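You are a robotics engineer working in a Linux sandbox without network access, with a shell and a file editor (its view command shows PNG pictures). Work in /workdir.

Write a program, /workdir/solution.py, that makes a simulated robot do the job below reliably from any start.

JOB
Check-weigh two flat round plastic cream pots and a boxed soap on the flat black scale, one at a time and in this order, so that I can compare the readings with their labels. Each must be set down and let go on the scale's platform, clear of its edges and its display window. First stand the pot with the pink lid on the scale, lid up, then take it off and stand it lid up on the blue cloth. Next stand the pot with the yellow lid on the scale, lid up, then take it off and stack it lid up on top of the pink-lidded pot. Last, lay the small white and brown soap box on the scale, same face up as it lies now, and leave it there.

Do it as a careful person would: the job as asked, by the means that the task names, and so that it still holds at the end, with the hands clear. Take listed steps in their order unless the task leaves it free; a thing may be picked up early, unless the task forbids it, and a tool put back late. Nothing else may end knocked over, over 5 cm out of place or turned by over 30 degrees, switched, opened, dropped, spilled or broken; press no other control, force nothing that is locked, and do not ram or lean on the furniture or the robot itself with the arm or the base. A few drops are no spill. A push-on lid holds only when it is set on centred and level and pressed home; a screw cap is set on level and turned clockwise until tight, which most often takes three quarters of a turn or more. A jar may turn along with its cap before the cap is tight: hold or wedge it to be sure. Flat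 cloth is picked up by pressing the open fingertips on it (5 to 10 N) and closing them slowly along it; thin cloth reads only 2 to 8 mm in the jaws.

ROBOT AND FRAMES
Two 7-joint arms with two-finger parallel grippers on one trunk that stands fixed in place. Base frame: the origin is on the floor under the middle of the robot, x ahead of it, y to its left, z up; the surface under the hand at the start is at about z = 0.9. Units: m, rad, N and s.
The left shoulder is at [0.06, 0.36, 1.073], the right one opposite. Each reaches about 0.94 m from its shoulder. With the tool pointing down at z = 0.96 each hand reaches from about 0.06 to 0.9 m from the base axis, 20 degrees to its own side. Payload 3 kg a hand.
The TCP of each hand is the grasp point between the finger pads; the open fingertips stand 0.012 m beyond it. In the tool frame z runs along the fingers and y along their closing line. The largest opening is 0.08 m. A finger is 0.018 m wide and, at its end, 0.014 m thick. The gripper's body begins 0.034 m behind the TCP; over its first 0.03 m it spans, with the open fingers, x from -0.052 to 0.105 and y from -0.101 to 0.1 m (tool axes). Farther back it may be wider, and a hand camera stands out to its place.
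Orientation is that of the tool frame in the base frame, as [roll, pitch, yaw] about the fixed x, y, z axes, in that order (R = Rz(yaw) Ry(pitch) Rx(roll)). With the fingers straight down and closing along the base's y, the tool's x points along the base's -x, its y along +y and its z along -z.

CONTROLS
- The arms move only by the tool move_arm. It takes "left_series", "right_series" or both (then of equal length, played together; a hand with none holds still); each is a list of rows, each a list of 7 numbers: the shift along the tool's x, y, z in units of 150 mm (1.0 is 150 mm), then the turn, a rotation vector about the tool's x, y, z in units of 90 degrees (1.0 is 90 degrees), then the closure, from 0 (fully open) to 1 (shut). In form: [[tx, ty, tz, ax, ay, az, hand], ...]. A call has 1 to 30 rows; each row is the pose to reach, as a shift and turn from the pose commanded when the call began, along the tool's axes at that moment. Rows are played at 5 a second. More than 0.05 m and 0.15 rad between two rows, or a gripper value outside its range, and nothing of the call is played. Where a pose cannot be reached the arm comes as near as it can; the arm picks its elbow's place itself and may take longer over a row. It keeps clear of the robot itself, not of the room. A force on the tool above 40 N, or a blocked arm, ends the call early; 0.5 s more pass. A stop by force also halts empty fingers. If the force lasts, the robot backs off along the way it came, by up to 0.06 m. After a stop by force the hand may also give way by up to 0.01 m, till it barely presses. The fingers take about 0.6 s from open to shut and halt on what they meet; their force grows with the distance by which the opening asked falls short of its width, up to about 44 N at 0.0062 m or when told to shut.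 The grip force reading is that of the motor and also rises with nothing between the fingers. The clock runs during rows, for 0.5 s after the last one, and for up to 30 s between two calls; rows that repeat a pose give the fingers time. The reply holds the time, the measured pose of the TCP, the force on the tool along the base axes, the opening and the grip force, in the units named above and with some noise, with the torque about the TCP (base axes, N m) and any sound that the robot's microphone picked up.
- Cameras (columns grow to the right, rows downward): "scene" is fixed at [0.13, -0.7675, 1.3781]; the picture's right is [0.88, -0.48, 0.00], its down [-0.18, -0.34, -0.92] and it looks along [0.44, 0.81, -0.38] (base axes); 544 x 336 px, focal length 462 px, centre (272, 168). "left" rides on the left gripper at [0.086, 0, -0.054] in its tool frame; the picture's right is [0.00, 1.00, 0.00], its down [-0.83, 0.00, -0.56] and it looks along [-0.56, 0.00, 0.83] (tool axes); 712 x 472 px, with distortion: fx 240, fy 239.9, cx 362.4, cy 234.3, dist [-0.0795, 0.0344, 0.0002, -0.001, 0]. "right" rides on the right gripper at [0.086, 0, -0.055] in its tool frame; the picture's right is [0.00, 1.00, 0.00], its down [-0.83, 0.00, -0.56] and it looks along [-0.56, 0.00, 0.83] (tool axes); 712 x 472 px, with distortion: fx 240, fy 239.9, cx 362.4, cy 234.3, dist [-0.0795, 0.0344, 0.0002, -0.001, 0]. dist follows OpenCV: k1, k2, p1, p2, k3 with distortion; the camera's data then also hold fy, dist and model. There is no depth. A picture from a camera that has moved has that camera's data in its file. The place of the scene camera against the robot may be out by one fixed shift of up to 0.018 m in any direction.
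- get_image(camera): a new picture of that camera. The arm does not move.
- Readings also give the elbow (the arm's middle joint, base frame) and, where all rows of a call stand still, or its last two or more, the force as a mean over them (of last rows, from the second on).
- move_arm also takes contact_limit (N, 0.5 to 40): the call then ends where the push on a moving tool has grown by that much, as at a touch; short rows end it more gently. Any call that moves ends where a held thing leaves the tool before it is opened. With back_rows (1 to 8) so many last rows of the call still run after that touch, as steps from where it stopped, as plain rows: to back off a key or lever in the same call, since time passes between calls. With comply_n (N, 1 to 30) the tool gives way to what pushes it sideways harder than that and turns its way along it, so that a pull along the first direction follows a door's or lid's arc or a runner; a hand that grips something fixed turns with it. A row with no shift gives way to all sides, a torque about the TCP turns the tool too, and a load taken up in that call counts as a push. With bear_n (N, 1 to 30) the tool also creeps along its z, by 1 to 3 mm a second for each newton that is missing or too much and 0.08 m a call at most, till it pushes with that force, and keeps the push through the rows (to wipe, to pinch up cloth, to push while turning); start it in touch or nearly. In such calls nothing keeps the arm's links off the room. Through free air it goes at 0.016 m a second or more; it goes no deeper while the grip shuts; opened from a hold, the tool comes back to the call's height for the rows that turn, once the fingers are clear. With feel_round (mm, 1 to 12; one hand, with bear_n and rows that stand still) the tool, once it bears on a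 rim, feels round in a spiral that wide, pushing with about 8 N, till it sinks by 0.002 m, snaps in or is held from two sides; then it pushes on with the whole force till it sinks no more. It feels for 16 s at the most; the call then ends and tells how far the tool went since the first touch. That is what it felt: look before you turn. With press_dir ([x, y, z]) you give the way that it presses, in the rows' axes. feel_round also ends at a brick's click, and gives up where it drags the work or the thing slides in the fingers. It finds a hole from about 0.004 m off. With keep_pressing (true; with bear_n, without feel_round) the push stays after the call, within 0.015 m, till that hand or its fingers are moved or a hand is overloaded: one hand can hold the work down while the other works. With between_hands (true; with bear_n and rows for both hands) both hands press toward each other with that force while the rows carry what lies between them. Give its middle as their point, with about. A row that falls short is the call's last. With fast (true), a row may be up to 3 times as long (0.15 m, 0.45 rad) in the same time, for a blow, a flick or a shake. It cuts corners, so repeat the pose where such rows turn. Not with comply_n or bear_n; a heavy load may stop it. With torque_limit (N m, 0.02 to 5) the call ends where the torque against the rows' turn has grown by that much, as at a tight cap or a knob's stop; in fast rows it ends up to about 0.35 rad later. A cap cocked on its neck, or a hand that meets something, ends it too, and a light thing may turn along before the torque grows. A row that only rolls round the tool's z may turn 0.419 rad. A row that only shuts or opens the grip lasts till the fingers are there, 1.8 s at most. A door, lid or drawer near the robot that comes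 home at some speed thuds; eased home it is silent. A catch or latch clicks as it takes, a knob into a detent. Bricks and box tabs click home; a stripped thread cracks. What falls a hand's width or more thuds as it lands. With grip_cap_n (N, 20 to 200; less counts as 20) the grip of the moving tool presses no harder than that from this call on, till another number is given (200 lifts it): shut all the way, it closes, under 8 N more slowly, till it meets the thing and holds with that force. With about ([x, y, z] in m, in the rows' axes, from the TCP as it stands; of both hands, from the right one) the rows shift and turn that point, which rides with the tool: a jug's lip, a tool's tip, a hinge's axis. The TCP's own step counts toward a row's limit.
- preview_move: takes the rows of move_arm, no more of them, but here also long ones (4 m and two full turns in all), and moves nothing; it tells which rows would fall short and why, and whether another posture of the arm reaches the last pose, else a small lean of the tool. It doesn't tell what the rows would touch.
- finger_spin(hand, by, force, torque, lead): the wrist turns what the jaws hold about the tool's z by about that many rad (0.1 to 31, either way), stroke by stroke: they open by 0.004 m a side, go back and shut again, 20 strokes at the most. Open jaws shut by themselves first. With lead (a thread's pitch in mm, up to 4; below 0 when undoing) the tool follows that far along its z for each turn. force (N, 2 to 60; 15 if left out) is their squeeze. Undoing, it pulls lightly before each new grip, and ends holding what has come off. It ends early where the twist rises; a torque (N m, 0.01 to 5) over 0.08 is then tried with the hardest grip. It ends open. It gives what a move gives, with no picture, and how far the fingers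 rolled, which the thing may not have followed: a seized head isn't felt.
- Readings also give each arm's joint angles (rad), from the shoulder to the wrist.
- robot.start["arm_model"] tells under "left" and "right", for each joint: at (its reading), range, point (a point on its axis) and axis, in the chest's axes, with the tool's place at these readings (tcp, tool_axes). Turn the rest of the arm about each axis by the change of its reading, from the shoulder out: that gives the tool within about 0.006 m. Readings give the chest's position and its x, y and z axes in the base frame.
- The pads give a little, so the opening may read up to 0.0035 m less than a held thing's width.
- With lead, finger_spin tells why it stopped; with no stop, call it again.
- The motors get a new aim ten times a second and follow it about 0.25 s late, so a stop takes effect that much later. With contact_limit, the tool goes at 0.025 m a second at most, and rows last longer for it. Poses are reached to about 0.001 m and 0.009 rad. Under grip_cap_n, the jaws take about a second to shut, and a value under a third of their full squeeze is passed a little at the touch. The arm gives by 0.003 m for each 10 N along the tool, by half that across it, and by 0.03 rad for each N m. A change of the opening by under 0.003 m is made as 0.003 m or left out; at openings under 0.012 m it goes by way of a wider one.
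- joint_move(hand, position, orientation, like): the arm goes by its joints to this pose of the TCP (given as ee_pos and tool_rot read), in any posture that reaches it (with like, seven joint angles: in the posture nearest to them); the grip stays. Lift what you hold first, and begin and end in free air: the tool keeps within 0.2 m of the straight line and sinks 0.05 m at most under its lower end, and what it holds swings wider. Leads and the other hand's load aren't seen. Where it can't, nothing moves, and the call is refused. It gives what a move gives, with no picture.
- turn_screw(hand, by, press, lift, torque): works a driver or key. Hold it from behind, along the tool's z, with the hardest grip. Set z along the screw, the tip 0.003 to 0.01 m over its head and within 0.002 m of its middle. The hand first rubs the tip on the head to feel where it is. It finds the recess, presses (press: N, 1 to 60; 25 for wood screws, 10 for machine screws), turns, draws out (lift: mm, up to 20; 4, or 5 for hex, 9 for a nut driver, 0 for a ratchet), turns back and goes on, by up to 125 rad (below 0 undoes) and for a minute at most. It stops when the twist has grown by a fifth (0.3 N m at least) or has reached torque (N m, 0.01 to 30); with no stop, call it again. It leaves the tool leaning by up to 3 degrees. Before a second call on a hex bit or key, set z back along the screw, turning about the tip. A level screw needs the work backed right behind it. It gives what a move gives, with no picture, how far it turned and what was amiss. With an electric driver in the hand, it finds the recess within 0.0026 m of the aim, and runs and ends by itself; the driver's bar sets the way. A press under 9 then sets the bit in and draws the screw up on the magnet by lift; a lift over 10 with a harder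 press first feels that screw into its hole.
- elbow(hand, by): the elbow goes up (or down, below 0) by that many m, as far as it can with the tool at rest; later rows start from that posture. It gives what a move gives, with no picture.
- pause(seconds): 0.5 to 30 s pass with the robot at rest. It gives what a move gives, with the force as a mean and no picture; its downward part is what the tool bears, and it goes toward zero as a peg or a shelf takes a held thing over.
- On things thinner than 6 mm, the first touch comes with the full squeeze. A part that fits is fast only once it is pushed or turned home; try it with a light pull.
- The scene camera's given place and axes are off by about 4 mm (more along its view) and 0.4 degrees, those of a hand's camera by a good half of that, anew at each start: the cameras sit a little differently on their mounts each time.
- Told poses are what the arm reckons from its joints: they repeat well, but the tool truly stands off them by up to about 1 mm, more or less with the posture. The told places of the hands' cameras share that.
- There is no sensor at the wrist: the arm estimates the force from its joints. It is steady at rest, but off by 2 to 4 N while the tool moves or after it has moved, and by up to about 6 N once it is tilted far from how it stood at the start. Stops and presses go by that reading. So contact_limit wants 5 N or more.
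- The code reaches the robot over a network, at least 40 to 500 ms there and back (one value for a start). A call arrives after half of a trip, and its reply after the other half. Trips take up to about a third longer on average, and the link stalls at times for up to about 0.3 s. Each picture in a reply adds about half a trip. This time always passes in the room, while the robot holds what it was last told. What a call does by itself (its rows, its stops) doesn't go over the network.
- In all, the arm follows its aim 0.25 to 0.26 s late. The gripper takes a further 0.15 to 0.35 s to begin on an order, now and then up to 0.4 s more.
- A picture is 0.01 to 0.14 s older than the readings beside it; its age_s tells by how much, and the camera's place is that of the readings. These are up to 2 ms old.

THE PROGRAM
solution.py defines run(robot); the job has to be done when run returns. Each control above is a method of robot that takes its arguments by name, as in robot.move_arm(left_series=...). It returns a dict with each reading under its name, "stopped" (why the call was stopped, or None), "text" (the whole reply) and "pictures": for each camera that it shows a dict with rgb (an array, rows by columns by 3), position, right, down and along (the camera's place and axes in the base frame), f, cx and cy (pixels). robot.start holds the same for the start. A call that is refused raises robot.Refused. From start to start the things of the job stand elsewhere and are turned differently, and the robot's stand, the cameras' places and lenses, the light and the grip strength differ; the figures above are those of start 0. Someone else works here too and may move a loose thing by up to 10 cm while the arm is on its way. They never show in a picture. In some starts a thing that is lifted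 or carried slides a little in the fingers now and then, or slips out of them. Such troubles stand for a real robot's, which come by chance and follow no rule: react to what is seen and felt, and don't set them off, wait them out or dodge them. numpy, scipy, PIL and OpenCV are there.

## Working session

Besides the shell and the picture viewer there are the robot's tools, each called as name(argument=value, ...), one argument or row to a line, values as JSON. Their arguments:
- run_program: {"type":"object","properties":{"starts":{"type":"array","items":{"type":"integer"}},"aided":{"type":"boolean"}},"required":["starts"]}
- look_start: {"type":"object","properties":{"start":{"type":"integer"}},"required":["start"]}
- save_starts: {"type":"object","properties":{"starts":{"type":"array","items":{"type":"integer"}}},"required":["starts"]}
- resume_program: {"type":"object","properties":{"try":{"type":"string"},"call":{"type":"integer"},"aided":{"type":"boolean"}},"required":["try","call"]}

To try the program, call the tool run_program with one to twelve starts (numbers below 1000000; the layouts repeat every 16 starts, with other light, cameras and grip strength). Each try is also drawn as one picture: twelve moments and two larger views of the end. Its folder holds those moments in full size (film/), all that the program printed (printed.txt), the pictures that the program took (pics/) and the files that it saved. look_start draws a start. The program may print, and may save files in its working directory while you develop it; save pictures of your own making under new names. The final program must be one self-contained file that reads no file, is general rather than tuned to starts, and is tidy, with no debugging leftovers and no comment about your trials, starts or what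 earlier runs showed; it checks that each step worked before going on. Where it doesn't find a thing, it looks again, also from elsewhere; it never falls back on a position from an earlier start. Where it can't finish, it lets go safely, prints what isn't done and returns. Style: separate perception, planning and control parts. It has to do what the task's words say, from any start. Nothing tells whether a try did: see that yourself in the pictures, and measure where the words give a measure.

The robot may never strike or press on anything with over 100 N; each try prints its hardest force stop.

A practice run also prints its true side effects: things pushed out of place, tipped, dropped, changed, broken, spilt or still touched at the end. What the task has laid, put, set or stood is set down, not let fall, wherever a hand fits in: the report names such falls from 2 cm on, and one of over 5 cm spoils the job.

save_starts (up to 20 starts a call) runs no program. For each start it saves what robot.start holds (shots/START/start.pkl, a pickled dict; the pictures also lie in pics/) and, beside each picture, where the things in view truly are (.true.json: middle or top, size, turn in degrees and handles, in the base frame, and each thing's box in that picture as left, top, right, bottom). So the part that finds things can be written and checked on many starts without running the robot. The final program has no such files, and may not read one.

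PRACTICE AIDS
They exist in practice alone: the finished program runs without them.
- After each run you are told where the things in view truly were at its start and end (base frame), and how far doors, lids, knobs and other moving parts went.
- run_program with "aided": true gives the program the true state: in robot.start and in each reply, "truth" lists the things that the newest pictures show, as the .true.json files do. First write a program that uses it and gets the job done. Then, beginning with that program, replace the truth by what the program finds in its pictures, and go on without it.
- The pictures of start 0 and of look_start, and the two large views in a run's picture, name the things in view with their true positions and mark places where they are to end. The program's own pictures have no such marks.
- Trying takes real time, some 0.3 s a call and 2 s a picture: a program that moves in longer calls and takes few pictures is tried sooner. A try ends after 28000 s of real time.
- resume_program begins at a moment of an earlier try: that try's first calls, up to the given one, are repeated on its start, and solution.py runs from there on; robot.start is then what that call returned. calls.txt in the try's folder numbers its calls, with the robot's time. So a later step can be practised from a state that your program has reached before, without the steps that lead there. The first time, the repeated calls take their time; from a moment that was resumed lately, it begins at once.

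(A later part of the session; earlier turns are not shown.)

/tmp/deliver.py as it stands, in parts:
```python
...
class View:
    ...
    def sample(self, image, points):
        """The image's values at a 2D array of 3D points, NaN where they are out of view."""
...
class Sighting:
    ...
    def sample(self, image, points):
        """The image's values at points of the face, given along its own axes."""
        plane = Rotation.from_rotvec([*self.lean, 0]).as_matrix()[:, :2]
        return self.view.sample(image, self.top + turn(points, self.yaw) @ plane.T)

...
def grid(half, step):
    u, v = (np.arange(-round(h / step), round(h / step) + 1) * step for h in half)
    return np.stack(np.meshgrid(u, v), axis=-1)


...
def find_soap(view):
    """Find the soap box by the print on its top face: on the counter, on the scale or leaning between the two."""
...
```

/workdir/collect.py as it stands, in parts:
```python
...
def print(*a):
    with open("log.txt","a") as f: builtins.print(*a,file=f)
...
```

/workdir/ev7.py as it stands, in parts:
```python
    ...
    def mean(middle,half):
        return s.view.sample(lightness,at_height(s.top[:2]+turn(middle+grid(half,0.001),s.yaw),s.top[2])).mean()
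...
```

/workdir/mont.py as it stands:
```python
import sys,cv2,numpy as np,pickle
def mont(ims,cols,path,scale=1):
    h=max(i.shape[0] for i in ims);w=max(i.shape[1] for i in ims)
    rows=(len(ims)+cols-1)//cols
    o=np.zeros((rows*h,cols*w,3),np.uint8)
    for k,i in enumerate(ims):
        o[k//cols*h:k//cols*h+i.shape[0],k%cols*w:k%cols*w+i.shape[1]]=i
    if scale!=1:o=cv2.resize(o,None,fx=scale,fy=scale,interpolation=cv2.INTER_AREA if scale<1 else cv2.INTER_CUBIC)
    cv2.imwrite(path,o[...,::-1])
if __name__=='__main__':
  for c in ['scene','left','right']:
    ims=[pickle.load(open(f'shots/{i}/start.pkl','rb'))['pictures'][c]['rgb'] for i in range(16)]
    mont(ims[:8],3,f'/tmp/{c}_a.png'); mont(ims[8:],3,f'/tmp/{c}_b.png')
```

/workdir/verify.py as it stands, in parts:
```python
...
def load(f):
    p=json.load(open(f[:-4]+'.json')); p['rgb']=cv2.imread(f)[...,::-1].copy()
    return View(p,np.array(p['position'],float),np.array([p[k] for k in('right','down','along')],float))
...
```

run_program(
  starts=[52,53,54,55,62,78,94,110,500001,600007,777778,999995],
)

```text
start 52: the program ran to its end; ended at 234 s after 130 calls; force stops 0; side effects: none; picture: runs/022_start52/film.png
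truly, at the start (base frame, m): face cream jar middle [0.49, -0.15, 0.925], turned -90.0 degrees; bathroom scale pan top [0.525, 0.155, 0.924], turned -90.0 degrees; blue cleaning cloth middle [0.785, -0.39, 0.903], its own corners [[0.677, -0.259, 0.909], [0.652, -0.49, 0.903], [0.887, -0.512, 0.905], [0.91, -0.285, 0.904]], 100% lying open; small cream jar middle [0.53, -0.29, 0.925], turned -90.0 degrees; soap box middle [0.485, 0.387, 0.917], turned 10.0 degrees; lid middle [0.53, -0.29, 0.948], turned -90.0 degrees; lid middle [0.49, -0.15, 0.948], turned -90.0 degrees; bathroom scale middle [0.507, 0.155, 0.912], turned -90.0 degrees; comb middle [0.79, -0.145, 0.902], turned -38.0 degrees; dryer switch middle [0.783, 0.16, 0.957], slid to -0.0 (shut 0.0, open 0.012); orange toothbrush middle [0.766, -0.077, 0.904], turned 65.0 degrees; hair dryer middle [0.776, 0.114, 0.931], turned -90.0 degrees
truly, at the end (base frame, m): face cream jar middle [0.785, -0.395, 0.928], turned -90.0 degrees; bathroom scale pan top [0.525, 0.155, 0.924], turned -90.0 degrees; blue cleaning cloth middle [0.785, -0.39, 0.903], its own corners [[0.677, -0.259, 0.909], [0.652, -0.49, 0.903], [0.887, -0.512, 0.905], [0.91, -0.285, 0.904]], 100% lying open; small cream jar middle [0.787, -0.397, 0.981], turned -90.0 degrees; soap box middle [0.527, 0.155, 0.941], turned 0.0 degrees; gold bangle middle [0.7, 0.55, 0.902], turned -50.0 degrees; lid middle [0.787, -0.397, 1.005], turned -90.0 degrees; lid middle [0.785, -0.395, 0.952], turned -90.0 degrees
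truly, parts that move: dryer switch slides from 0 (shut) to 12 (open) mm: -0 at the start, -0 to -0 on the way, -0 at the end; spray bottle trigger turns from 0 (shut) to 20 (open) degrees: -0 at the start, -0 to -0 on the way, -0 at the end; cleaner lid turns from 0 (shut) to 100 (open) degrees: -0 at the start, -0 to -0 on the way, -0 at the end
Done: find the scale, the cloth and the pots.
Done: weigh the pink-lidded pot.
Done: stand the pink-lidded pot on the blue cloth.
Done: weigh the yellow-lidded pot.
Done: stack the yellow-lidded pot on the pink-lidded one.
Done: lay the soap box on the scale.
Done: check the stack once more.

start 53: the program ran to its end; ended at 264 s after 139 calls; force stops 0; side effects: none; picture: runs/022_start53/film.png
truly, at the start (base frame, m): face cream jar middle [0.44, -0.2, 0.925], turned -90.0 degrees; bathroom scale pan top [0.475, 0.105, 0.924], turned -90.0 degrees; blue cleaning cloth middle [0.735, -0.44, 0.903], its own corners [[0.627, -0.308, 0.909], [0.602, -0.54, 0.903], [0.837, -0.562, 0.905], [0.86, -0.335, 0.904]], 100% lying open; small cream jar middle [0.48, -0.34, 0.925], turned -90.0 degrees; soap box middle [0.479, 0.359, 0.917], turned -14.0 degrees; dryer switch middle [0.733, 0.11, 0.957], slid to -0.0 (shut 0.0, open 0.012); lid middle [0.48, -0.34, 0.948], turned -90.0 degrees; hair dryer middle [0.726, 0.065, 0.931], turned -90.0 degrees; lid middle [0.44, -0.2, 0.948], turned -90.0 degrees; dryer cord middle [0.894, 0.139, 0.929]; sapphire ring middle [0.688, 0.313, 0.906], turned -50.0 degrees; bathroom scale middle [0.457, 0.105, 0.912], turned -90.0 degrees; ring dish middle [0.68, 0.33, 0.909], turned -90.0 degrees; gold band ring middle [0.675, 0.344, 0.906], turned -50.0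 degrees; orange toothbrush middle [0.716, -0.126, 0.904], turned 65.0 degrees; cleaner start key middle [0.759, 0.458, 0.97], slid to -0.0 (shut 0.0, open 0.002)
truly, at the end (base frame, m): face cream jar middle [0.737, -0.441, 0.929], turned -89.0 degrees; bathroom scale pan top [0.475, 0.105, 0.924], turned -90.0 degrees; blue cleaning cloth middle [0.735, -0.44, 0.903], its own corners [[0.627, -0.308, 0.909], [0.602, -0.54, 0.903], [0.837, -0.562, 0.905], [0.86, -0.335, 0.904]], 100% lying open; small cream jar middle [0.737, -0.441, 0.982], turned -90.0 degrees; soap box middle [0.477, 0.105, 0.941], turned 0.0 degrees; gold bangle middle [0.65, 0.5, 0.902], turned -50.0 degrees; lid middle [0.737, -0.441, 1.005], turned -90.0 degrees; tumbler middle [0.66, 0.66, 0.946], turned -90.0 degrees; lid middle [0.737, -0.441, 0.952], turned -89.0 degrees; cleaner start key middle [0.759, 0.458, 0.97], slid to -0.0 (shut 0.0, open 0.002); gold band ring middle [0.675, 0.344, 0.906], turned -50.0 degrees; ring dish middle [0.68, 0.33, 0.909], turned -90.0 degrees
truly, parts that move: dryer switch slides from 0 (shut) to 12 (open) mm: -0 at the start, -0 to -0 on the way, -0 at the end; cleaner start key slides from 0 (shut) to 2 (open) mm: -0 at the start, -0 to -0 on the way, -0 at the end; top dressing drawer slides from 0 (shut) to 420 (open) mm: 0 at the start, 0 to 0 on the way, 0 at the end; spray bottle trigger turns from 0 (shut) to 20 (open) degrees: -0 at the start, -0 to -0 on the way, -0 at the end; cleaner lid turns from 0 (shut) to 100 (open) degrees: -0 at the start, -0 to -0 on the way, -0 at the end; second dressing drawer slides from 0 (shut) to 420 (open) mm: 0 at the start, 0 to 0 on the way, 0 at the end
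Done: find the scale, the cloth and the pots.
Done: weigh the pink-lidded pot.
Done: stand the pink-lidded pot on the blue cloth.
Done: weigh the yellow-lidded pot.
Done: stack the yellow-lidded pot on the pink-lidded one.
Done: lay the soap box on the scale.
Done: check the stack once more.

start 54: the program ran to its end; ended at 235 s after 129 calls; force stops 0; side effects: none; picture: runs/022_start54/film.png
truly, at the start (base frame, m): face cream jar middle [0.49, -0.2, 0.925], turned -90.0 degrees; bathroom scale pan top [0.525, 0.105, 0.924], turned -90.0 degrees; blue cleaning cloth middle [0.785, -0.44, 0.903], its own corners [[0.677, -0.308, 0.909], [0.652, -0.54, 0.903], [0.887, -0.562, 0.905], [0.91, -0.335, 0.904]], 100% lying open; small cream jar middle [0.53, -0.34, 0.925], turned -90.0 degrees; soap box middle [0.503, 0.359, 0.917], turned -173.0 degrees; lid middle [0.53, -0.34, 0.948], turned -90.0 degrees; lid middle [0.49, -0.2, 0.948], turned -90.0 degrees; bathroom scale middle [0.507, 0.105, 0.912], turned -90.0 degrees; dryer switch middle [0.783, 0.11, 0.957], slid to -0.0 (shut 0.0, open 0.012); sapphire ring middle [0.738, 0.313, 0.906], turned -50.0 degrees; ring dish middle [0.73, 0.33, 0.909], turned -90.0 degrees; gold band ring middle [0.725, 0.344, 0.906], turned -50.0 degrees; hair dryer middle [0.776, 0.065, 0.931], turned -90.0 degrees
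truly, at the end (base frame, m): face cream jar middle [0.781, -0.439, 0.928], turned -89.0 degrees; bathroom scale pan top [0.525, 0.105, 0.924], turned -90.0 degrees; blue cleaning cloth middle [0.785, -0.44, 0.903], its own corners [[0.677, -0.308, 0.909], [0.652, -0.54, 0.903], [0.887, -0.562, 0.905], [0.91, -0.335, 0.904]], 100% lying open; small cream jar middle [0.784, -0.441, 0.981], turned -90.0 degrees; soap box middle [0.526, 0.105, 0.941], turned 180.0 degrees; gold bangle middle [0.7, 0.5, 0.902], turned -50.0 degrees; tumbler middle [0.71, 0.66, 0.946], turned -90.0 degrees; lid middle [0.784, -0.441, 1.005], turned -90.0 degrees
truly, parts that move: dryer switch slides from 0 (shut) to 12 (open) mm: -0 at the start, -0 to -0 on the way, -0 at the end; top dressing drawer slides from 0 (shut) to 420 (open) mm: 0 at the start, 0 to 0 on the way, 0 at the end; spray bottle trigger turns from 0 (shut) to 20 (open) degrees: -0 at the start, -0 to -0 on the way, -0 at the end; cleaner start key slides from 0 (shut) to 2 (open) mm: -0 at the start, -0 to -0 on the way, -0 at the end; cleaner lid turns from 0 (shut) to 100 (open) degrees: -0 at the start, -0 to -0 on the way, -0 at the end
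Done: find the scale, the cloth and the pots.
Done: weigh the pink-lidded pot.
Done: stand the pink-lidded pot on the blue cloth.
Done: weigh the yellow-lidded pot.
Done: stack the yellow-lidded pot on the pink-lidded one.
Done: lay the soap box on the scale.
Done: check the stack once more.

start 55: the program ran to its end; ended at 258 s after 132 calls; force stops 0; side effects: none; picture: runs/022_start55/film.png
truly, at the start (base frame, m): face cream jar middle [0.49, -0.2, 0.925], turned -90.0 degrees; bathroom scale pan top [0.525, 0.105, 0.924], turned -90.0 degrees; blue cleaning cloth middle [0.785, -0.44, 0.903], its own corners [[0.677, -0.309, 0.909], [0.652, -0.54, 0.903], [0.887, -0.562, 0.905], [0.91, -0.335, 0.904]], 100% lying open; small cream jar middle [0.53, -0.34, 0.925], turned -90.0 degrees; soap box middle [0.578, 0.391, 0.917], turned 90.0 degrees; lid middle [0.53, -0.34, 0.948], turned -90.0 degrees; lid middle [0.49, -0.2, 0.948], turned -90.0 degrees; bathroom scale middle [0.507, 0.105, 0.912], turned -90.0 degrees; dryer switch middle [0.783, 0.11, 0.957], slid to -0.0 (shut 0.0, open 0.012); comb middle [0.79, -0.195, 0.902], turned -38.0 degrees; sapphire ring middle [0.738, 0.313, 0.906], turned -50.0 degrees; ring dish middle [0.73, 0.33, 0.909], turned -90.0 degrees; orange toothbrush middle [0.766, -0.127, 0.904], turned 65.0 degrees; gold band ring middle [0.725, 0.344, 0.906], turned -50.0 degrees; hair dryer middle [0.776, 0.064, 0.931], turned -90.0 degrees
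truly, at the end (base frame, m): face cream jar middle [0.789, -0.446, 0.928], turned -90.0 degrees; bathroom scale pan top [0.525, 0.105, 0.924], turned -90.0 degrees; blue cleaning cloth middle [0.785, -0.44, 0.903], its own corners [[0.677, -0.309, 0.909], [0.652, -0.54, 0.903], [0.887, -0.562, 0.905], [0.91, -0.335, 0.904]], 100% lying open; small cream jar middle [0.789, -0.446, 0.981], turned -90.0 degrees; soap box middle [0.525, 0.105, 0.941], turned -180.0 degrees; gold bangle middle [0.7, 0.5, 0.902], turned -50.0 degrees; tumbler middle [0.71, 0.66, 0.946], turned -90.0 degrees; lid middle [0.789, -0.446, 1.005], turned -90.0 degrees
truly, parts that move: dryer switch slides from 0 (shut) to 12 (open) mm: -0 at the start, -0 to -0 on the way, -0 at the end; spray bottle trigger turns from 0 (shut) to 20 (open) degrees: -0 at the start, -0 to -0 on the way, -0 at the end; cleaner start key slides from 0 (shut) to 2 (open) mm: -0 at the start, -0 to -0 on the way, -0 at the end; cleaner lid turns from 0 (shut) to 100 (open) degrees: -0 at the start, -0 to -0 on the way, -0 at the end
Done: find the scale, the cloth and the pots.
Done: weigh the pink-lidded pot.
Done: stand the pink-lidded pot on the blue cloth.
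Done: weigh the yellow-lidded pot.
Done: stack the yellow-lidded pot on the pink-lidded one.
Done: lay the soap box on the scale.
Done: check the stack once more.

start 62: the program ran to its end; ended at 251 s after 132 calls; force stops 0; side effects: none; picture: runs/022_start62/film.png
truly, at the start (base frame, m): face cream jar middle [0.54, -0.2, 0.925], turned -90.0 degrees; bathroom scale pan top [0.575, 0.105, 0.924], turned -90.0 degrees; blue cleaning cloth middle [0.835, -0.44, 0.903], its own corners [[0.727, -0.308, 0.909], [0.702, -0.54, 0.903], [0.937, -0.562, 0.905], [0.96, -0.335, 0.904]], 100% lying open; small cream jar middle [0.58, -0.34, 0.925], turned -90.0 degrees; soap box middle [0.637, 0.399, 0.917], turned -120.0 degrees; lid middle [0.58, -0.34, 0.948], turned -90.0 degrees; bathroom scale middle [0.557, 0.105, 0.912], turned -90.0 degrees; lid middle [0.54, -0.2, 0.948], turned -90.0 degrees; dryer switch middle [0.833, 0.11, 0.957], slid to -0.0 (shut 0.0, open 0.012); sapphire ring middle [0.788, 0.313, 0.906], turned -50.0 degrees; ring dish middle [0.78, 0.33, 0.909], turned -90.0 degrees; gold band ring middle [0.775, 0.344, 0.906], turned -50.0 degrees; hair dryer middle [0.826, 0.065, 0.931], turned -90.0 degrees; comb middle [0.84, -0.195, 0.902], turned -38.0 degrees; cleaner start key middle [0.859, 0.458, 0.97], slid to -0.0 (shut 0.0, open 0.002); gold bangle middle [0.75, 0.5, 0.902], turned -50.0 degrees
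truly, at the end (base frame, m): face cream jar middle [0.809, -0.441, 0.928], turned -90.0 degrees; bathroom scale pan top [0.575, 0.105, 0.924], turned -90.0 degrees; blue cleaning cloth middle [0.835, -0.44, 0.903], its own corners [[0.727, -0.308, 0.909], [0.702, -0.54, 0.903], [0.937, -0.562, 0.905], [0.96, -0.335, 0.904]], 100% lying open; small cream jar middle [0.81, -0.442, 0.981], turned -90.0 degrees; soap box middle [0.577, 0.105, 0.941], turned 180.0 degrees
truly, parts that move: dryer switch slides from 0 (shut) to 12 (open) mm: -0 at the start, -0 to -0 on the way, -0 at the end; cleaner start key slides from 0 (shut) to 2 (open) mm: -0 at the start, -0 to -0 on the way, -0 at the end; top dressing drawer slides from 0 (shut) to 420 (open) mm: 0 at the start, 0 to 0 on the way, 0 at the end; spray bottle trigger turns from 0 (shut) to 20 (open) degrees: -0 at the start, -0 to -0 on the way, -0 at the end; cleaner lid turns from 0 (shut) to 100 (open) degrees: -0 at the start, -0 to -0 on the way, -0 at the end
Done: find the scale, the cloth and the pots.
Done: weigh the pink-lidded pot.
Done: stand the pink-lidded pot on the blue cloth.
Done: weigh the yellow-lidded pot.
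Done: stack the yellow-lidded pot on the pink-lidded one.
Done: lay the soap box on the scale.
Done: check the stack once more.

start 78: the program ran to its end; ended at 270 s after 131 calls; force stops 0; side effects: none; picture: runs/022_start78/film.png
truly, at the start (base frame, m): face cream jar middle [0.54, -0.2, 0.925], turned -90.0 degrees; bathroom scale pan top [0.575, 0.105, 0.924], turned -90.0 degrees; blue cleaning cloth middle [0.835, -0.44, 0.903], its own corners [[0.727, -0.308, 0.909], [0.702, -0.54, 0.903], [0.937, -0.562, 0.905], [0.96, -0.335, 0.904]], 100% lying open; small cream jar middle [0.58, -0.34, 0.925], turned -90.0 degrees; soap box middle [0.637, 0.399, 0.917], turned -120.0 degrees; bathroom scale middle [0.557, 0.105, 0.912], turned -90.0 degrees; lid middle [0.58, -0.34, 0.948], turned -90.0 degrees; lid middle [0.54, -0.2, 0.948], turned -90.0 degrees; dryer switch middle [0.833, 0.11, 0.957], slid to -0.0 (shut 0.0, open 0.012); sapphire ring middle [0.788, 0.313, 0.906], turned -50.0 degrees; ring dish middle [0.78, 0.33, 0.909], turned -90.0 degrees; gold band ring middle [0.775, 0.344, 0.906], turned -50.0 degrees; hair dryer middle [0.826, 0.065, 0.931], turned -90.0 degrees; cleaner start key middle [0.859, 0.458, 0.97], slid to -0.0 (shut 0.0, open 0.002)
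truly, at the end (base frame, m): face cream jar middle [0.81, -0.434, 0.928], turned -89.0 degrees; bathroom scale pan top [0.575, 0.105, 0.924], turned -90.0 degrees; blue cleaning cloth middle [0.835, -0.44, 0.903], its own corners [[0.727, -0.308, 0.909], [0.702, -0.54, 0.903], [0.937, -0.562, 0.905], [0.96, -0.335, 0.904]], 100% lying open; small cream jar middle [0.811, -0.434, 0.981], turned -90.0 degrees; soap box middle [0.576, 0.106, 0.941], turned -180.0 degrees
truly, parts that move: dryer switch slides from 0 (shut) to 12 (open) mm: -0 at the start, -0 to -0 on the way, -0 at the end; cleaner start key slides from 0 (shut) to 2 (open) mm: -0 at the start, -0 to -0 on the way, -0 at the end; top dressing drawer slides from 0 (shut) to 420 (open) mm: 0 at the start, 0 to 0 on the way, 0 at the end; spray bottle trigger turns from 0 (shut) to 20 (open) degrees: -0 at the start, -0 to -0 on the way, -0 at the end; cleaner lid turns from 0 (shut) to 100 (open) degrees: -0 at the start, -0 to -0 on the way, -0 at the end
Done: find the scale, the cloth and the pots.
Done: weigh the pink-lidded pot.
Done: stand the pink-lidded pot on the blue cloth.
Done: weigh the yellow-lidded pot.
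Done: stack the yellow-lidded pot on the pink-lidded one.
Done: lay the soap box on the scale.
Done: check the stack once more.

start 94: the program ran to its end; ended at 248 s after 129 calls; force stops 0; side effects: none; picture: runs/022_start94/film.png
truly, at the start (base frame, m): face cream jar middle [0.54, -0.2, 0.925], turned -90.0 degrees; bathroom scale pan top [0.575, 0.105, 0.924], turned -90.0 degrees; blue cleaning cloth middle [0.835, -0.44, 0.903], its own corners [[0.727, -0.308, 0.909], [0.702, -0.54, 0.903], [0.937, -0.562, 0.905], [0.96, -0.335, 0.904]], 100% lying open; small cream jar middle [0.58, -0.34, 0.925], turned -90.0 degrees; soap box middle [0.637, 0.399, 0.917], turned -120.0 degrees; bathroom scale middle [0.557, 0.105, 0.912], turned -90.0 degrees; lid middle [0.58, -0.34, 0.948], turned -90.0 degrees; lid middle [0.54, -0.2, 0.948], turned -90.0 degrees; dryer switch middle [0.833, 0.11, 0.957], slid to -0.0 (shut 0.0, open 0.012); hair dryer middle [0.826, 0.065, 0.931], turned -90.0 degrees; sapphire ring middle [0.788, 0.313, 0.906], turned -50.0 degrees; ring dish middle [0.78, 0.33, 0.909], turned -90.0 degrees; gold band ring middle [0.775, 0.344, 0.906], turned -50.0 degrees; orange toothbrush middle [0.816, -0.126, 0.904], turned 65.0 degrees
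truly, at the end (base frame, m): face cream jar middle [0.81, -0.43, 0.929], turned -90.0 degrees; bathroom scale pan top [0.575, 0.105, 0.924], turned -90.0 degrees; blue cleaning cloth middle [0.835, -0.44, 0.903], its own corners [[0.727, -0.308, 0.909], [0.702, -0.54, 0.903], [0.937, -0.562, 0.905], [0.96, -0.335, 0.904]], 100% lying open; small cream jar middle [0.811, -0.432, 0.982], turned -90.0 degrees; soap box middle [0.577, 0.106, 0.941], turned -180.0 degrees
truly, parts that move: dryer switch slides from 0 (shut) to 12 (open) mm: -0 at the start, -0 to -0 on the way, -0 at the end; top dressing drawer slides from 0 (shut) to 420 (open) mm: 0 at the start, 0 to 0 on the way, 0 at the end; spray bottle trigger turns from 0 (shut) to 20 (open) degrees: -0 at the start, -0 to -0 on the way, -0 at the end; cleaner start key slides from 0 (shut) to 2 (open) mm: -0 at the start, -0 to -0 on the way, -0 at the end; cleaner lid turns from 0 (shut) to 100 (open) degrees: -0 at the start, -0 to -0 on the way, -0 at the end
Done: find the scale, the cloth and the pots.
Done: weigh the pink-lidded pot.
Done: stand the pink-lidded pot on the blue cloth.
Done: weigh the yellow-lidded pot.
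Done: stack the yellow-lidded pot on the pink-lidded one.
Done: lay the soap box on the scale.
Done: check the stack once more.

start 110: the program ran to its end; ended at 242 s after 129 calls; force stops 0; side effects: none; picture: runs/022_start110/film.png
truly, at the start (base frame, m): face cream jar middle [0.54, -0.2, 0.925], turned -90.0 degrees; bathroom scale pan top [0.575, 0.105, 0.924], turned -90.0 degrees; blue cleaning cloth middle [0.835, -0.44, 0.903], its own corners [[0.727, -0.309, 0.909], [0.702, -0.54, 0.903], [0.937, -0.562, 0.905], [0.96, -0.335, 0.904]], 100% lying open; small cream jar middle [0.58, -0.34, 0.925], turned -90.0 degrees; soap box middle [0.637, 0.399, 0.917], turned -120.0 degrees; lid middle [0.58, -0.34, 0.948], turned -90.0 degrees; lid middle [0.54, -0.2, 0.948], turned -90.0 degrees; bathroom scale middle [0.557, 0.105, 0.912], turned -90.0 degrees; comb middle [0.84, -0.195, 0.902], turned -38.0 degrees; orange toothbrush middle [0.816, -0.127, 0.904], turned 65.0 degrees; dryer switch middle [0.833, 0.11, 0.957], slid to -0.0 (shut 0.0, open 0.012); sapphire ring middle [0.788, 0.313, 0.906], turned -50.0 degrees; ring dish middle [0.78, 0.33, 0.909], turned -90.0 degrees; gold band ring middle [0.775, 0.344, 0.906], turned -50.0 degrees; hair dryer middle [0.826, 0.064, 0.931], turned -90.0 degrees
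truly, at the end (base frame, m): face cream jar middle [0.81, -0.435, 0.929], turned -91.0 degrees; bathroom scale pan top [0.575, 0.105, 0.924], turned -90.0 degrees; blue cleaning cloth middle [0.835, -0.44, 0.903], its own corners [[0.727, -0.309, 0.909], [0.702, -0.54, 0.903], [0.937, -0.562, 0.905], [0.96, -0.335, 0.904]], 100% lying open; small cream jar middle [0.812, -0.434, 0.982], turned -90.0 degrees; soap box middle [0.577, 0.106, 0.941], turned 179.0 degrees
truly, parts that move: dryer switch slides from 0 (shut) to 12 (open) mm: -0 at the start, -0 to -0 on the way, -0 at the end; top dressing drawer slides from 0 (shut) to 420 (open) mm: 0 at the start, 0 to 0 on the way, 0 at the end; spray bottle trigger turns from 0 (shut) to 20 (open) degrees: -0 at the start, -0 to -0 on the way, -0 at the end; cleaner start key slides from 0 (shut) to 2 (open) mm: -0 at the start, -0 to -0 on the way, -0 at the end; cleaner lid turns from 0 (shut) to 100 (open) degrees: -0 at the start, -0 to -0 on the way, -0 at the end; second dressing drawer slides from 0 (shut) to 420 (open) mm: 0 at the start, 0 to 0 on the way, 0 at the end
Done: find the scale, the cloth and the pots.
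Done: weigh the pink-lidded pot.
Done: stand the pink-lidded pot on the blue cloth.
Done: weigh the yellow-lidded pot.
Done: stack the yellow-lidded pot on the pink-lidded one.
Done: lay the soap box on the scale.
Done: check the stack once more.

start 500001: the program ran to its end; ended at 277 s after 130 calls; force stops 0; side effects: none; picture: runs/022_start500001/film.png
truly, at the start (base frame, m): face cream jar middle [0.44, -0.2, 0.925], turned -90.0 degrees; bathroom scale pan top [0.475, 0.105, 0.924], turned -90.0 degrees; blue cleaning cloth middle [0.735, -0.44, 0.903], its own corners [[0.627, -0.308, 0.909], [0.602, -0.54, 0.903], [0.837, -0.562, 0.905], [0.86, -0.335, 0.904]], 100% lying open; small cream jar middle [0.48, -0.34, 0.925], turned -90.0 degrees; soap box middle [0.496, 0.324, 0.917], turned -114.0 degrees; lid middle [0.48, -0.34, 0.948], turned -90.0 degrees; dryer switch middle [0.733, 0.11, 0.957], slid to -0.0 (shut 0.0, open 0.012); bathroom scale middle [0.457, 0.105, 0.912], turned -90.0 degrees; hair dryer middle [0.726, 0.065, 0.931], turned -90.0 degrees; lid middle [0.44, -0.2, 0.948], turned -90.0 degrees; sapphire ring middle [0.688, 0.313, 0.906], turned -50.0 degrees; ring dish middle [0.68, 0.33, 0.909], turned -90.0 degrees; gold band ring middle [0.675, 0.344, 0.906], turned -50.0 degrees; comb middle [0.74, -0.195, 0.902], turned -38.0 degrees; cleaner start key middle [0.759, 0.458, 0.97], slid to -0.0 (shut 0.0, open 0.002); dryer cord middle [0.894, 0.139, 0.929]
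truly, at the end (base frame, m): face cream jar middle [0.738, -0.443, 0.928], turned -90.0 degrees; bathroom scale pan top [0.475, 0.105, 0.924], turned -90.0 degrees; blue cleaning cloth middle [0.735, -0.44, 0.903], its own corners [[0.627, -0.308, 0.909], [0.602, -0.54, 0.903], [0.837, -0.562, 0.905], [0.86, -0.335, 0.904]], 100% lying open; small cream jar middle [0.738, -0.445, 0.981], turned -90.0 degrees; soap box middle [0.479, 0.105, 0.941], turned -180.0 degrees; gold bangle middle [0.65, 0.5, 0.902], turned -50.0 degrees; lid middle [0.738, -0.446, 1.005], turned -90.0 degrees; tumbler middle [0.66, 0.66, 0.946], turned -90.0 degrees; lid middle [0.738, -0.444, 0.952], turned -90.0 degrees; cleaner start key middle [0.759, 0.458, 0.97], slid to -0.0 (shut 0.0, open 0.002); gold band ring middle [0.675, 0.344, 0.906], turned -50.0 degrees; ring dish middle [0.68, 0.33, 0.909], turned -90.0 degrees; comb middle [0.74, -0.195, 0.902], turned -38.0 degrees
truly, parts that move: dryer switch slides from 0 (shut) to 12 (open) mm: -0 at the start, -0 to -0 on the way, -0 at the end; cleaner start key slides from 0 (shut) to 2 (open) mm: -0 at the start, -0 to -0 on the way, -0 at the end; top dressing drawer slides from 0 (shut) to 420 (open) mm: 0 at the start, 0 to 0 on the way, 0 at the end; spray bottle trigger turns from 0 (shut) to 20 (open) degrees: -0 at the start, -0 to -0 on the way, -0 at the end; cleaner lid turns from 0 (shut) to 100 (open) degrees: -0 at the start, -0 to -0 on the way, -0 at the end; second dressing drawer slides from 0 (shut) to 420 (open) mm: 0 at the start, 0 to 0 on the way, 0 at the end
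Done: find the scale, the cloth and the pots.
Done: weigh the pink-lidded pot.
Done: stand the pink-lidded pot on the blue cloth.
Done: weigh the yellow-lidded pot.
Done: stack the yellow-lidded pot on the pink-lidded one.
Done: lay the soap box on the scale.
Done: check the stack once more.

start 600007: the program ran to its end; ended at 257 s after 132 calls; force stops 0; side effects: none; picture: runs/022_start600007/film.png
truly, at the start (base frame, m): face cream jar middle [0.49, -0.2, 0.925], turned -90.0 degrees; bathroom scale pan top [0.525, 0.105, 0.924], turned -90.0 degrees; blue cleaning cloth middle [0.785, -0.44, 0.903], its own corners [[0.677, -0.309, 0.909], [0.652, -0.54, 0.903], [0.887, -0.562, 0.905], [0.91, -0.335, 0.904]], 100% lying open; small cream jar middle [0.53, -0.34, 0.925], turned -90.0 degrees; soap box middle [0.578, 0.391, 0.917], turned 90.0 degrees; lid middle [0.53, -0.34, 0.948], turned -90.0 degrees; lid middle [0.49, -0.2, 0.948], turned -90.0 degrees; dryer switch middle [0.783, 0.11, 0.957], slid to -0.0 (shut 0.0, open 0.012); bathroom scale middle [0.507, 0.105, 0.912], turned -90.0 degrees; hair dryer middle [0.776, 0.064, 0.931], turned -90.0 degrees; comb middle [0.79, -0.195, 0.902], turned -38.0 degrees; sapphire ring middle [0.738, 0.313, 0.906], turned -50.0 degrees; ring dish middle [0.73, 0.33, 0.909], turned -90.0 degrees; gold band ring middle [0.725, 0.344, 0.906], turned -50.0 degrees; orange toothbrush middle [0.766, -0.127, 0.904], turned 65.0 degrees; dryer cord middle [0.944, 0.139, 0.929]
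truly, at the end (base frame, m): face cream jar middle [0.782, -0.444, 0.928], turned -90.0 degrees; bathroom scale pan top [0.525, 0.105, 0.924], turned -90.0 degrees; blue cleaning cloth middle [0.785, -0.44, 0.903], its own corners [[0.677, -0.309, 0.909], [0.652, -0.54, 0.903], [0.887, -0.562, 0.905], [0.91, -0.335, 0.904]], 100% lying open; small cream jar middle [0.783, -0.445, 0.981], turned -90.0 degrees; soap box middle [0.533, 0.105, 0.941], turned -180.0 degrees; gold bangle middle [0.7, 0.5, 0.902], turned -50.0 degrees; tumbler middle [0.71, 0.66, 0.946], turned -90.0 degrees; lid middle [0.783, -0.445, 1.005], turned -90.0 degrees
truly, parts that move: dryer switch slides from 0 (shut) to 12 (open) mm: -0 at the start, -0 to -0 on the way, -0 at the end; spray bottle trigger turns from 0 (shut) to 20 (open) degrees: -0 at the start, -0 to -0 on the way, -0 at the end; cleaner start key slides from 0 (shut) to 2 (open) mm: -0 at the start, -0 to -0 on the way, -0 at the end; cleaner lid turns from 0 (shut) to 100 (open) degrees: -0 at the start, -0 to -0 on the way, -0 at the end
Done: find the scale, the cloth and the pots.
Done: weigh the pink-lidded pot.
Done: stand the pink-lidded pot on the blue cloth.
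Done: weigh the yellow-lidded pot.
Done: stack the yellow-lidded pot on the pink-lidded one.
Done: lay the soap box on the scale.
Done: check the stack once more.

start 777778: the program ran to its end; ended at 260 s after 130 calls; force stops 0; side effects: none; picture: runs/022_start777778/film.png
truly, at the start (base frame, m): face cream jar middle [0.49, -0.2, 0.925], turned -90.0 degrees; bathroom scale pan top [0.525, 0.105, 0.924], turned -90.0 degrees; blue cleaning cloth middle [0.785, -0.44, 0.903], its own corners [[0.677, -0.308, 0.909], [0.652, -0.54, 0.903], [0.887, -0.562, 0.905], [0.91, -0.335, 0.904]], 100% lying open; small cream jar middle [0.53, -0.34, 0.925], turned -90.0 degrees; soap box middle [0.454, 0.358, 0.917], turned 0.0 degrees; bathroom scale middle [0.507, 0.105, 0.912], turned -90.0 degrees; lid middle [0.53, -0.34, 0.948], turned -90.0 degrees; dryer switch middle [0.783, 0.11, 0.957], slid to -0.0 (shut 0.0, open 0.012); lid middle [0.49, -0.2, 0.948], turned -90.0 degrees; sapphire ring middle [0.738, 0.313, 0.906], turned -50.0 degrees; hair dryer middle [0.776, 0.065, 0.931], turned -90.0 degrees; ring dish middle [0.73, 0.33, 0.909], turned -90.0 degrees; gold band ring middle [0.725, 0.344, 0.906], turned -50.0 degrees; orange toothbrush middle [0.766, -0.126, 0.904], turned 65.0 degrees; dryer cord middle [0.944, 0.139, 0.929]; cleaner start key middle [0.809, 0.458, 0.97], slid to -0.0 (shut 0.0, open 0.002)
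truly, at the end (base frame, m): face cream jar middle [0.783, -0.445, 0.929], turned -90.0 degrees; bathroom scale pan top [0.525, 0.105, 0.924], turned -90.0 degrees; blue cleaning cloth middle [0.785, -0.44, 0.903], its own corners [[0.677, -0.308, 0.909], [0.652, -0.54, 0.903], [0.887, -0.562, 0.905], [0.91, -0.335, 0.904]], 100% lying open; small cream jar middle [0.785, -0.446, 0.981], turned -90.0 degrees; soap box middle [0.528, 0.105, 0.941], turned 0.0 degrees; gold bangle middle [0.7, 0.5, 0.902], turned -50.0 degrees; tumbler middle [0.71, 0.66, 0.946], turned -90.0 degrees; lid middle [0.785, -0.446, 1.005], turned -90.0 degrees
truly, parts that move: dryer switch slides from 0 (shut) to 12 (open) mm: -0 at the start, -0 to -0 on the way, -0 at the end; cleaner start key slides from 0 (shut) to 2 (open) mm: -0 at the start, -0 to -0 on the way, -0 at the end; top dressing drawer slides from 0 (shut) to 420 (open) mm: 0 at the start, 0 to 0 on the way, 0 at the end; spray bottle trigger turns from 0 (shut) to 20 (open) degrees: -0 at the start, -0 to -0 on the way, -0 at the end; cleaner lid turns from 0 (shut) to 100 (open) degrees: -0 at the start, -0 to -0 on the way, -0 at the end; second dressing drawer slides from 0 (shut) to 420 (open) mm: 0 at the start, 0 to 0 on the way, 0 at the end
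Done: find the scale, the cloth and the pots.
Done: weigh the pink-lidded pot.
Done: stand the pink-lidded pot on the blue cloth.
Done: weigh the yellow-lidded pot.
Done: stack the yellow-lidded pot on the pink-lidded one.
Done: lay the soap box on the scale.
Done: check the stack once more.

start 999995: the program ran to its end; ended at 263 s after 135 calls; force stops 0; side effects: none; picture: runs/022_start999995/film.png
truly, at the start (base frame, m): face cream jar middle [0.54, -0.1, 0.925], turned -90.0 degrees; bathroom scale pan top [0.575, 0.205, 0.924], turned -90.0 degrees; blue cleaning cloth middle [0.835, -0.34, 0.903], its own corners [[0.727, -0.209, 0.909], [0.702, -0.44, 0.903], [0.937, -0.462, 0.905], [0.96, -0.235, 0.904]], 100% lying open; small cream jar middle [0.58, -0.24, 0.925], turned -90.0 degrees; soap box middle [0.604, 0.478, 0.917], turned -163.0 degrees; lid middle [0.58, -0.24, 0.948], turned -90.0 degrees; lid middle [0.54, -0.1, 0.948], turned -90.0 degrees; bathroom scale middle [0.557, 0.205, 0.912], turned -90.0 degrees; dryer switch middle [0.833, 0.21, 0.957], slid to -0.0 (shut 0.0, open 0.012); sapphire ring middle [0.788, 0.413, 0.906], turned -50.0 degrees; ring dish middle [0.78, 0.43, 0.909], turned -90.0 degrees; gold band ring middle [0.775, 0.444, 0.906], turned -50.0 degrees; hair dryer middle [0.826, 0.164, 0.931], turned -90.0 degrees; cleaner start key middle [0.859, 0.558, 0.97], slid to -0.0 (shut 0.0, open 0.002); comb middle [0.84, -0.095, 0.902], turned -38.0 degrees; gold bangle middle [0.75, 0.6, 0.902], turned -50.0 degrees
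truly, at the end (base frame, m): face cream jar middle [0.812, -0.344, 0.929], turned -90.0 degrees; bathroom scale pan top [0.575, 0.205, 0.924], turned -90.0 degrees; blue cleaning cloth middle [0.835, -0.34, 0.903], its own corners [[0.727, -0.209, 0.909], [0.702, -0.44, 0.903], [0.937, -0.462, 0.905], [0.96, -0.235, 0.904]], 100% lying open; small cream jar middle [0.813, -0.345, 0.981], turned -88.0 degrees; soap box middle [0.577, 0.205, 0.941], turned 180.0 degrees; lid middle [0.813, -0.345, 1.005], turned -88.0 degrees
truly, parts that move: dryer switch slides from 0 (shut) to 12 (open) mm: -0 at the start, -0 to -0 on the way, -0 at the end; cleaner start key slides from 0 (shut) to 2 (open) mm: -0 at the start, -0 to -0 on the way, -0 at the end; top dressing drawer slides from 0 (shut) to 420 (open) mm: 0 at the start, 0 to 0 on the way, 0 at the end; spray bottle trigger turns from 0 (shut) to 20 (open) degrees: -0 at the start, -0 to -0 on the way, -0 at the end; cleaner lid turns from 0 (shut) to 100 (open) degrees: -0 at the start, -0 to -0 on the way, -0 at the end
Done: find the scale, the cloth and the pots.
Done: weigh the pink-lidded pot.
Done: stand the pink-lidded pot on the blue cloth.
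Done: weigh the yellow-lidded pot.
Done: stack the yellow-lidded pot on the pink-lidded one.
Done: lay the soap box on the scale.
Done: check the stack once more.
```

```bash
cd /workdir && python3 verify.py 'runs/022_*'; python3 - <<'EOF'
import glob
for r in sorted(glob.glob('runs/022_*')):
    L=[l.split() for l in open(r+'/calls.txt') if l[0].isdigit()]
    t=[float(l[1]) for l in L]; n=[l[3] for l in L]; out=[]
    for i in range(3,len(L)-1):
        if n[i]=='pause' and n[i+1]!='get_image' and n[i-1]!='get_image':
            out.append('%s:%s'%(L[i][0],'/'.join('%.1f%s'%(t[k]-t[k-1],'' if n[k]=='move_arm' else 'i') for k in (i-2,i-1))))
    print(r,' '.join(out))
EOF
cmp solution.py runs/022_start52/solution.py && echo same
```

```text
runs/022_start110 clearance mm [80, 78, 61] moved []
runs/022_start500001 clearance mm [79, 78, 61] moved []
runs/022_start52 clearance mm [78, 81, 60] moved []
runs/022_start53 clearance mm [81, 84, 58] moved []
runs/022_start54 clearance mm [76, 78, 60] moved []
runs/022_start55 clearance mm [84, 85, 64] moved []
runs/022_start600007 clearance mm [77, 81, 66] moved []
runs/022_start62 clearance mm [79, 82, 63] moved []
runs/022_start777778 clearance mm [77, 76, 60] moved []
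runs/022_start78 clearance mm [81, 83, 61] moved []
runs/022_start94 clearance mm [80, 84, 66] moved []
runs/022_start999995 clearance mm [74, 74, 65] moved []
runs/022_start110 38:0.8/3.6 57:3.8/2.6 74:0.9/3.6 98:0.1i/3.5 118:3.3/3.3
runs/022_start500001 36:3.5/3.3 55:4.3/2.5 72:1.1/3.7 99:0.4i/4.1 119:2.9/3.6
runs/022_start52 37:3.2/3.5 56:3.8/2.4 73:0.8/3.3 100:0.1i/3.4 119:2.6/3.4
runs/022_start53 38:1.0/3.5 56:3.9/2.5 72:4.3/3.5 98:0.2i/3.8 119:1.0/3.5
runs/022_start54 37:3.3/3.4 56:3.8/2.4 73:0.9/3.6 98:0.1i/3.5 118:2.8/3.4
runs/022_start55 38:1.0/3.7 57:4.0/2.4 74:0.9/3.5 100:0.2i/3.9 121:3.7/3.5
runs/022_start600007 38:1.1/3.3 57:3.9/2.3 74:0.9/3.4 101:0.2i/3.6 121:3.6/3.5
runs/022_start62 38:0.9/3.4 56:3.9/2.6 73:0.9/3.3 101:0.2i/3.8 121:3.3/3.6
runs/022_start777778 37:3.5/3.6 55:4.0/2.6 72:1.0/3.4 99:0.3i/3.7 119:3.1/3.6
runs/022_start78 38:1.1/3.8 57:4.0/2.6 74:1.1/3.6 99:0.3i/3.9 120:1.1/3.4
runs/022_start94 38:3.3/3.3 56:3.9/2.4 72:4.3/3.5 97:0.2i/4.0 118:0.9/3.6
runs/022_start999995 37:3.2/3.6 60:1.8/1.9 78:2.6/1.7 103:0.2i/3.7 124:1.1/3.4
same
```

View /tmp/v.png

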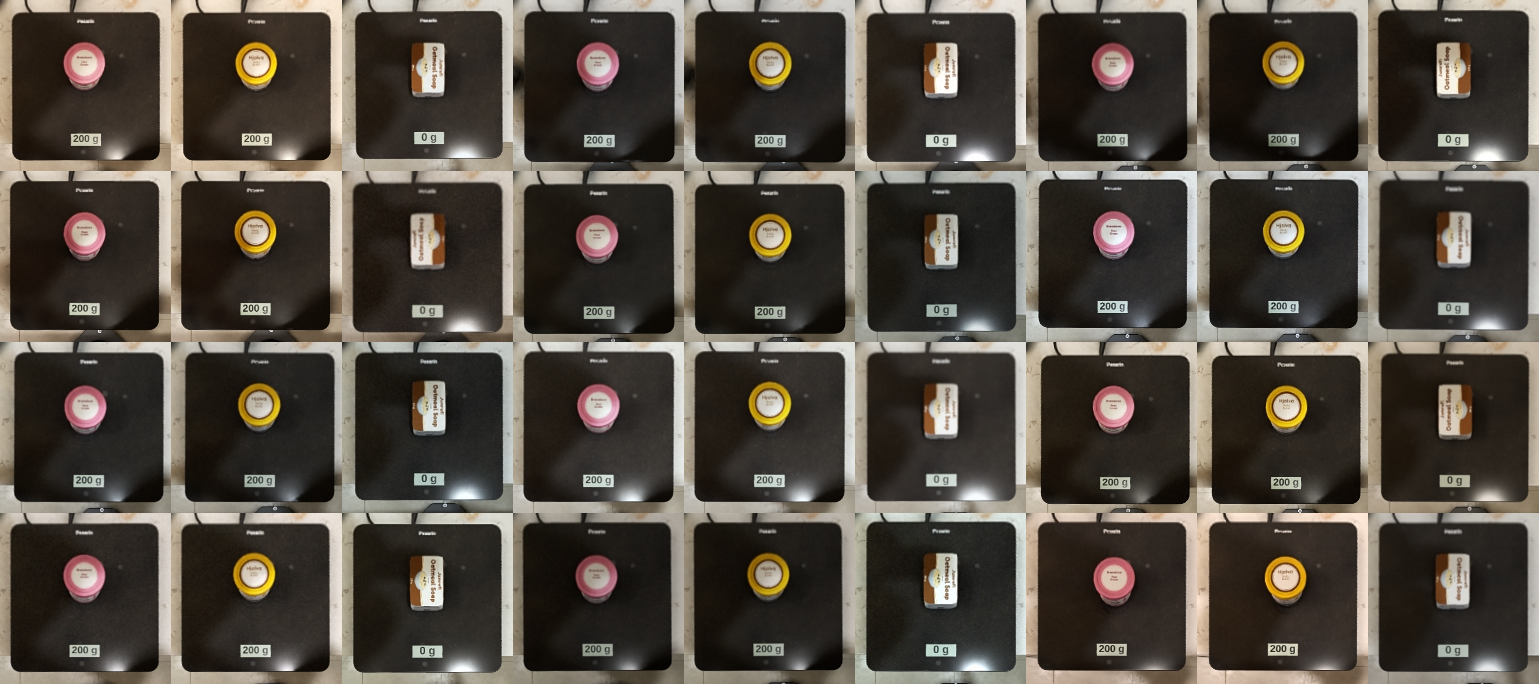

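```bash
cd /workdir && ls runs/022_start53/pics/*.png | tail -8 | xargs -n1 basename | tr '\n' ' '; python3 - <<'EOF'
import glob,numpy as np,final
from verify import *
fs=sorted(glob.glob('runs/022_start53/pics/*left.png'))[-5:]
real=final.is_soap
for f in fs:
    v=load(f); c=[]
    def spy(s,L):
        def light(m,h): return s.sample(L,m+grid(h,0.001)).mean()
        band=np.max([light((u,-0.02),(0.008,0.004)) for u in(-0.03,0.03)]); white=np.min([light((0,w),(0.036,0.001)) for w in(0.003,0.0185)])
        c.append((s.top.round(3).tolist(),round(float(s.score),2),np.round([light((0,-0.016),(0.007,0.003))-band,white-band,white-light((0,0.011),(0.036,0.002))],3).tolist())); return real(s,L)
    final.is_soap=spy
    s=final.find_soap(v); print(f[-12:],v.origin.round(2),bool(s),c[:2])
mont([cv2.imread(f)[110:330,220:500,::-1] for f in fs],5,'/tmp/m.png')
EOF
cat > solution.py <<'EOF'
def run(robot):
    s=robot.start
    print(s['right_ee_pos'],s['right_gripper_width'])
    r=robot.get_image(camera='right')
    print([(t['name'],t['centre'],t.get('tilt'),t.get('foot_top_z')) for t in r.get('truth',[]) if 'jar' in t['name']])
EOF
```

```text
130_right.png 135_left.png 138_left.png 155_left.png 158_left.png 161_left.png 164_left.png 170_right.png 138_left.png [0.39 0.38 1.04] True [([0.48, 0.36, 0.934], 0.95, [1.840999960899353, 1.871999979019165, 0.6809999942779541]), ([0.461, 0.326, 0.939], 0.75, [0.5440000295639038, 2.0320000648498535, -0.0689999982714653])]
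155_left.png [0.34 0.1  1.25] True [([0.479, 0.103, 0.945], 0.93, [1.4249999523162842, 1.3320000171661377, 0.08100000023841858]), ([0.477, 0.062, 0.954], 0.75, [0.3970000147819519, -0.2409999966621399, -0.05400000140070915])]
158_left.png [0.28 0.05 1.26] False [([0.491, 0.108, 0.932], 0.93, [1.4579999446868896, 1.2450000047683716, -0.06400000303983688]), ([0.476, 0.063, 0.958], 0.74, [0.5220000147819519, -0.3619999885559082, -0.10000000149011612])]
161_left.png [0.42 0.07 1.25] False [([0.475, 0.104, 0.952], 0.91, [1.2000000476837158, 1.0549999475479126, -0.05000000074505806]), ([0.475, 0.063, 0.957], 0.74, [0.29100000858306885, -0.460999995470047, -0.035999998450279236])]
164_left.png [0.33 0.25 1.32] True [([0.479, 0.099, 0.947], 0.94, [1.3359999656677246, 1.4830000400543213, 0.31200000643730164]), ([0.473, 0.063, 0.965], 0.77, [0.3100000023841858, -0.24799999594688416, -0.10100000351667404])]
```

View /tmp/m.png

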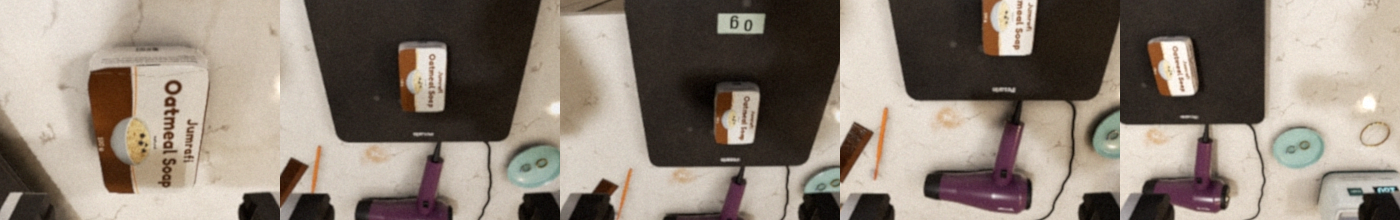

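resume_program(
  try="022_start999995",
  call=77,
  aided=true,
)

```text
start 999995: the program ran to its end; ended at 145 s after 1 calls; force stops 0; side effects: cream jar is still touched; picture: runs/023_start999995/film.png
truly, at the start (base frame, m): face cream jar middle [0.54, -0.1, 0.925], turned -90.0 degrees; bathroom scale pan top [0.575, 0.205, 0.924], turned -90.0 degrees; blue cleaning cloth middle [0.835, -0.34, 0.903], its own corners [[0.727, -0.209, 0.909], [0.702, -0.44, 0.903], [0.937, -0.462, 0.905], [0.96, -0.235, 0.904]], 100% lying open; small cream jar middle [0.58, -0.24, 0.925], turned -90.0 degrees; soap box middle [0.604, 0.478, 0.917], turned -163.0 degrees; lid middle [0.58, -0.24, 0.948], turned -90.0 degrees; lid middle [0.54, -0.1, 0.948], turned -90.0 degrees; bathroom scale middle [0.557, 0.205, 0.912], turned -90.0 degrees; dryer switch middle [0.833, 0.21, 0.957], slid to -0.0 (shut 0.0, open 0.012); sapphire ring middle [0.788, 0.413, 0.906], turned -50.0 degrees; ring dish middle [0.78, 0.43, 0.909], turned -90.0 degrees; gold band ring middle [0.775, 0.444, 0.906], turned -50.0 degrees; hair dryer middle [0.826, 0.164, 0.931], turned -90.0 degrees; cleaner start key middle [0.859, 0.558, 0.97], slid to -0.0 (shut 0.0, open 0.002); comb middle [0.84, -0.095, 0.902], turned -38.0 degrees; gold bangle middle [0.75, 0.6, 0.902], turned -50.0 degrees
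truly, at the end (base frame, m): face cream jar middle [0.812, -0.344, 0.929], turned -90.0 degrees; bathroom scale pan top [0.575, 0.205, 0.924], turned -90.0 degrees; blue cleaning cloth middle [0.835, -0.34, 0.903], its own corners [[0.727, -0.208, 0.909], [0.702, -0.44, 0.903], [0.937, -0.462, 0.905], [0.96, -0.235, 0.904]], 100% lying open; small cream jar middle [0.569, 0.197, 0.949], turned -90.0 degrees; soap box middle [0.604, 0.478, 0.917], turned -163.0 degrees; lid middle [0.569, 0.197, 0.972], turned -90.0 degrees; bathroom scale middle [0.557, 0.205, 0.912], turned -90.0 degrees; dryer switch middle [0.833, 0.21, 0.957], slid to -0.0 (shut 0.0, open 0.012); sapphire ring middle [0.788, 0.413, 0.906], turned -50.0 degrees; hair dryer middle [0.826, 0.164, 0.931], turned -90.0 degrees; ring dish middle [0.78, 0.43, 0.909], turned -90.0 degrees; gold band ring middle [0.775, 0.444, 0.906], turned -50.0 degrees; orange toothbrush middle [0.816, -0.027, 0.904], turned 65.0 degrees; top dressing drawer middle [0.659, 0.523, 0.768], slid to 0.0 (shut 0.0, open 0.42); comb middle [0.84, -0.095, 0.902], turned -38.0 degrees; dryer cord middle [0.994, 0.239, 0.929]
truly, parts that move: dryer switch slides from 0 (shut) to 12 (open) mm: -0 at the start, -0 to -0 on the way, -0 at the end; cleaner start key slides from 0 (shut) to 2 (open) mm: -0 at the start, -0 to -0 on the way, -0 at the end; top dressing drawer slides from 0 (shut) to 420 (open) mm: 0 at the start, 0 to 0 on the way, 0 at the end
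[0.5699, 0.1964, 0.9625] 0.0632
[('face cream jar', [0.812, -0.344, 0.929], 0, [0.904, 0.954]), ('small cream jar', [0.57, 0.197, 0.949], 0, [0.924, 0.973])]
```

```bash
cd /workdir && cp /tmp/deliver.py solution.py && cmp solution.py runs/022_start52/solution.py && md5sum solution.py
```

```text
30b51fed1e72e7f4db4918c6c08beb6a  solution.py
```

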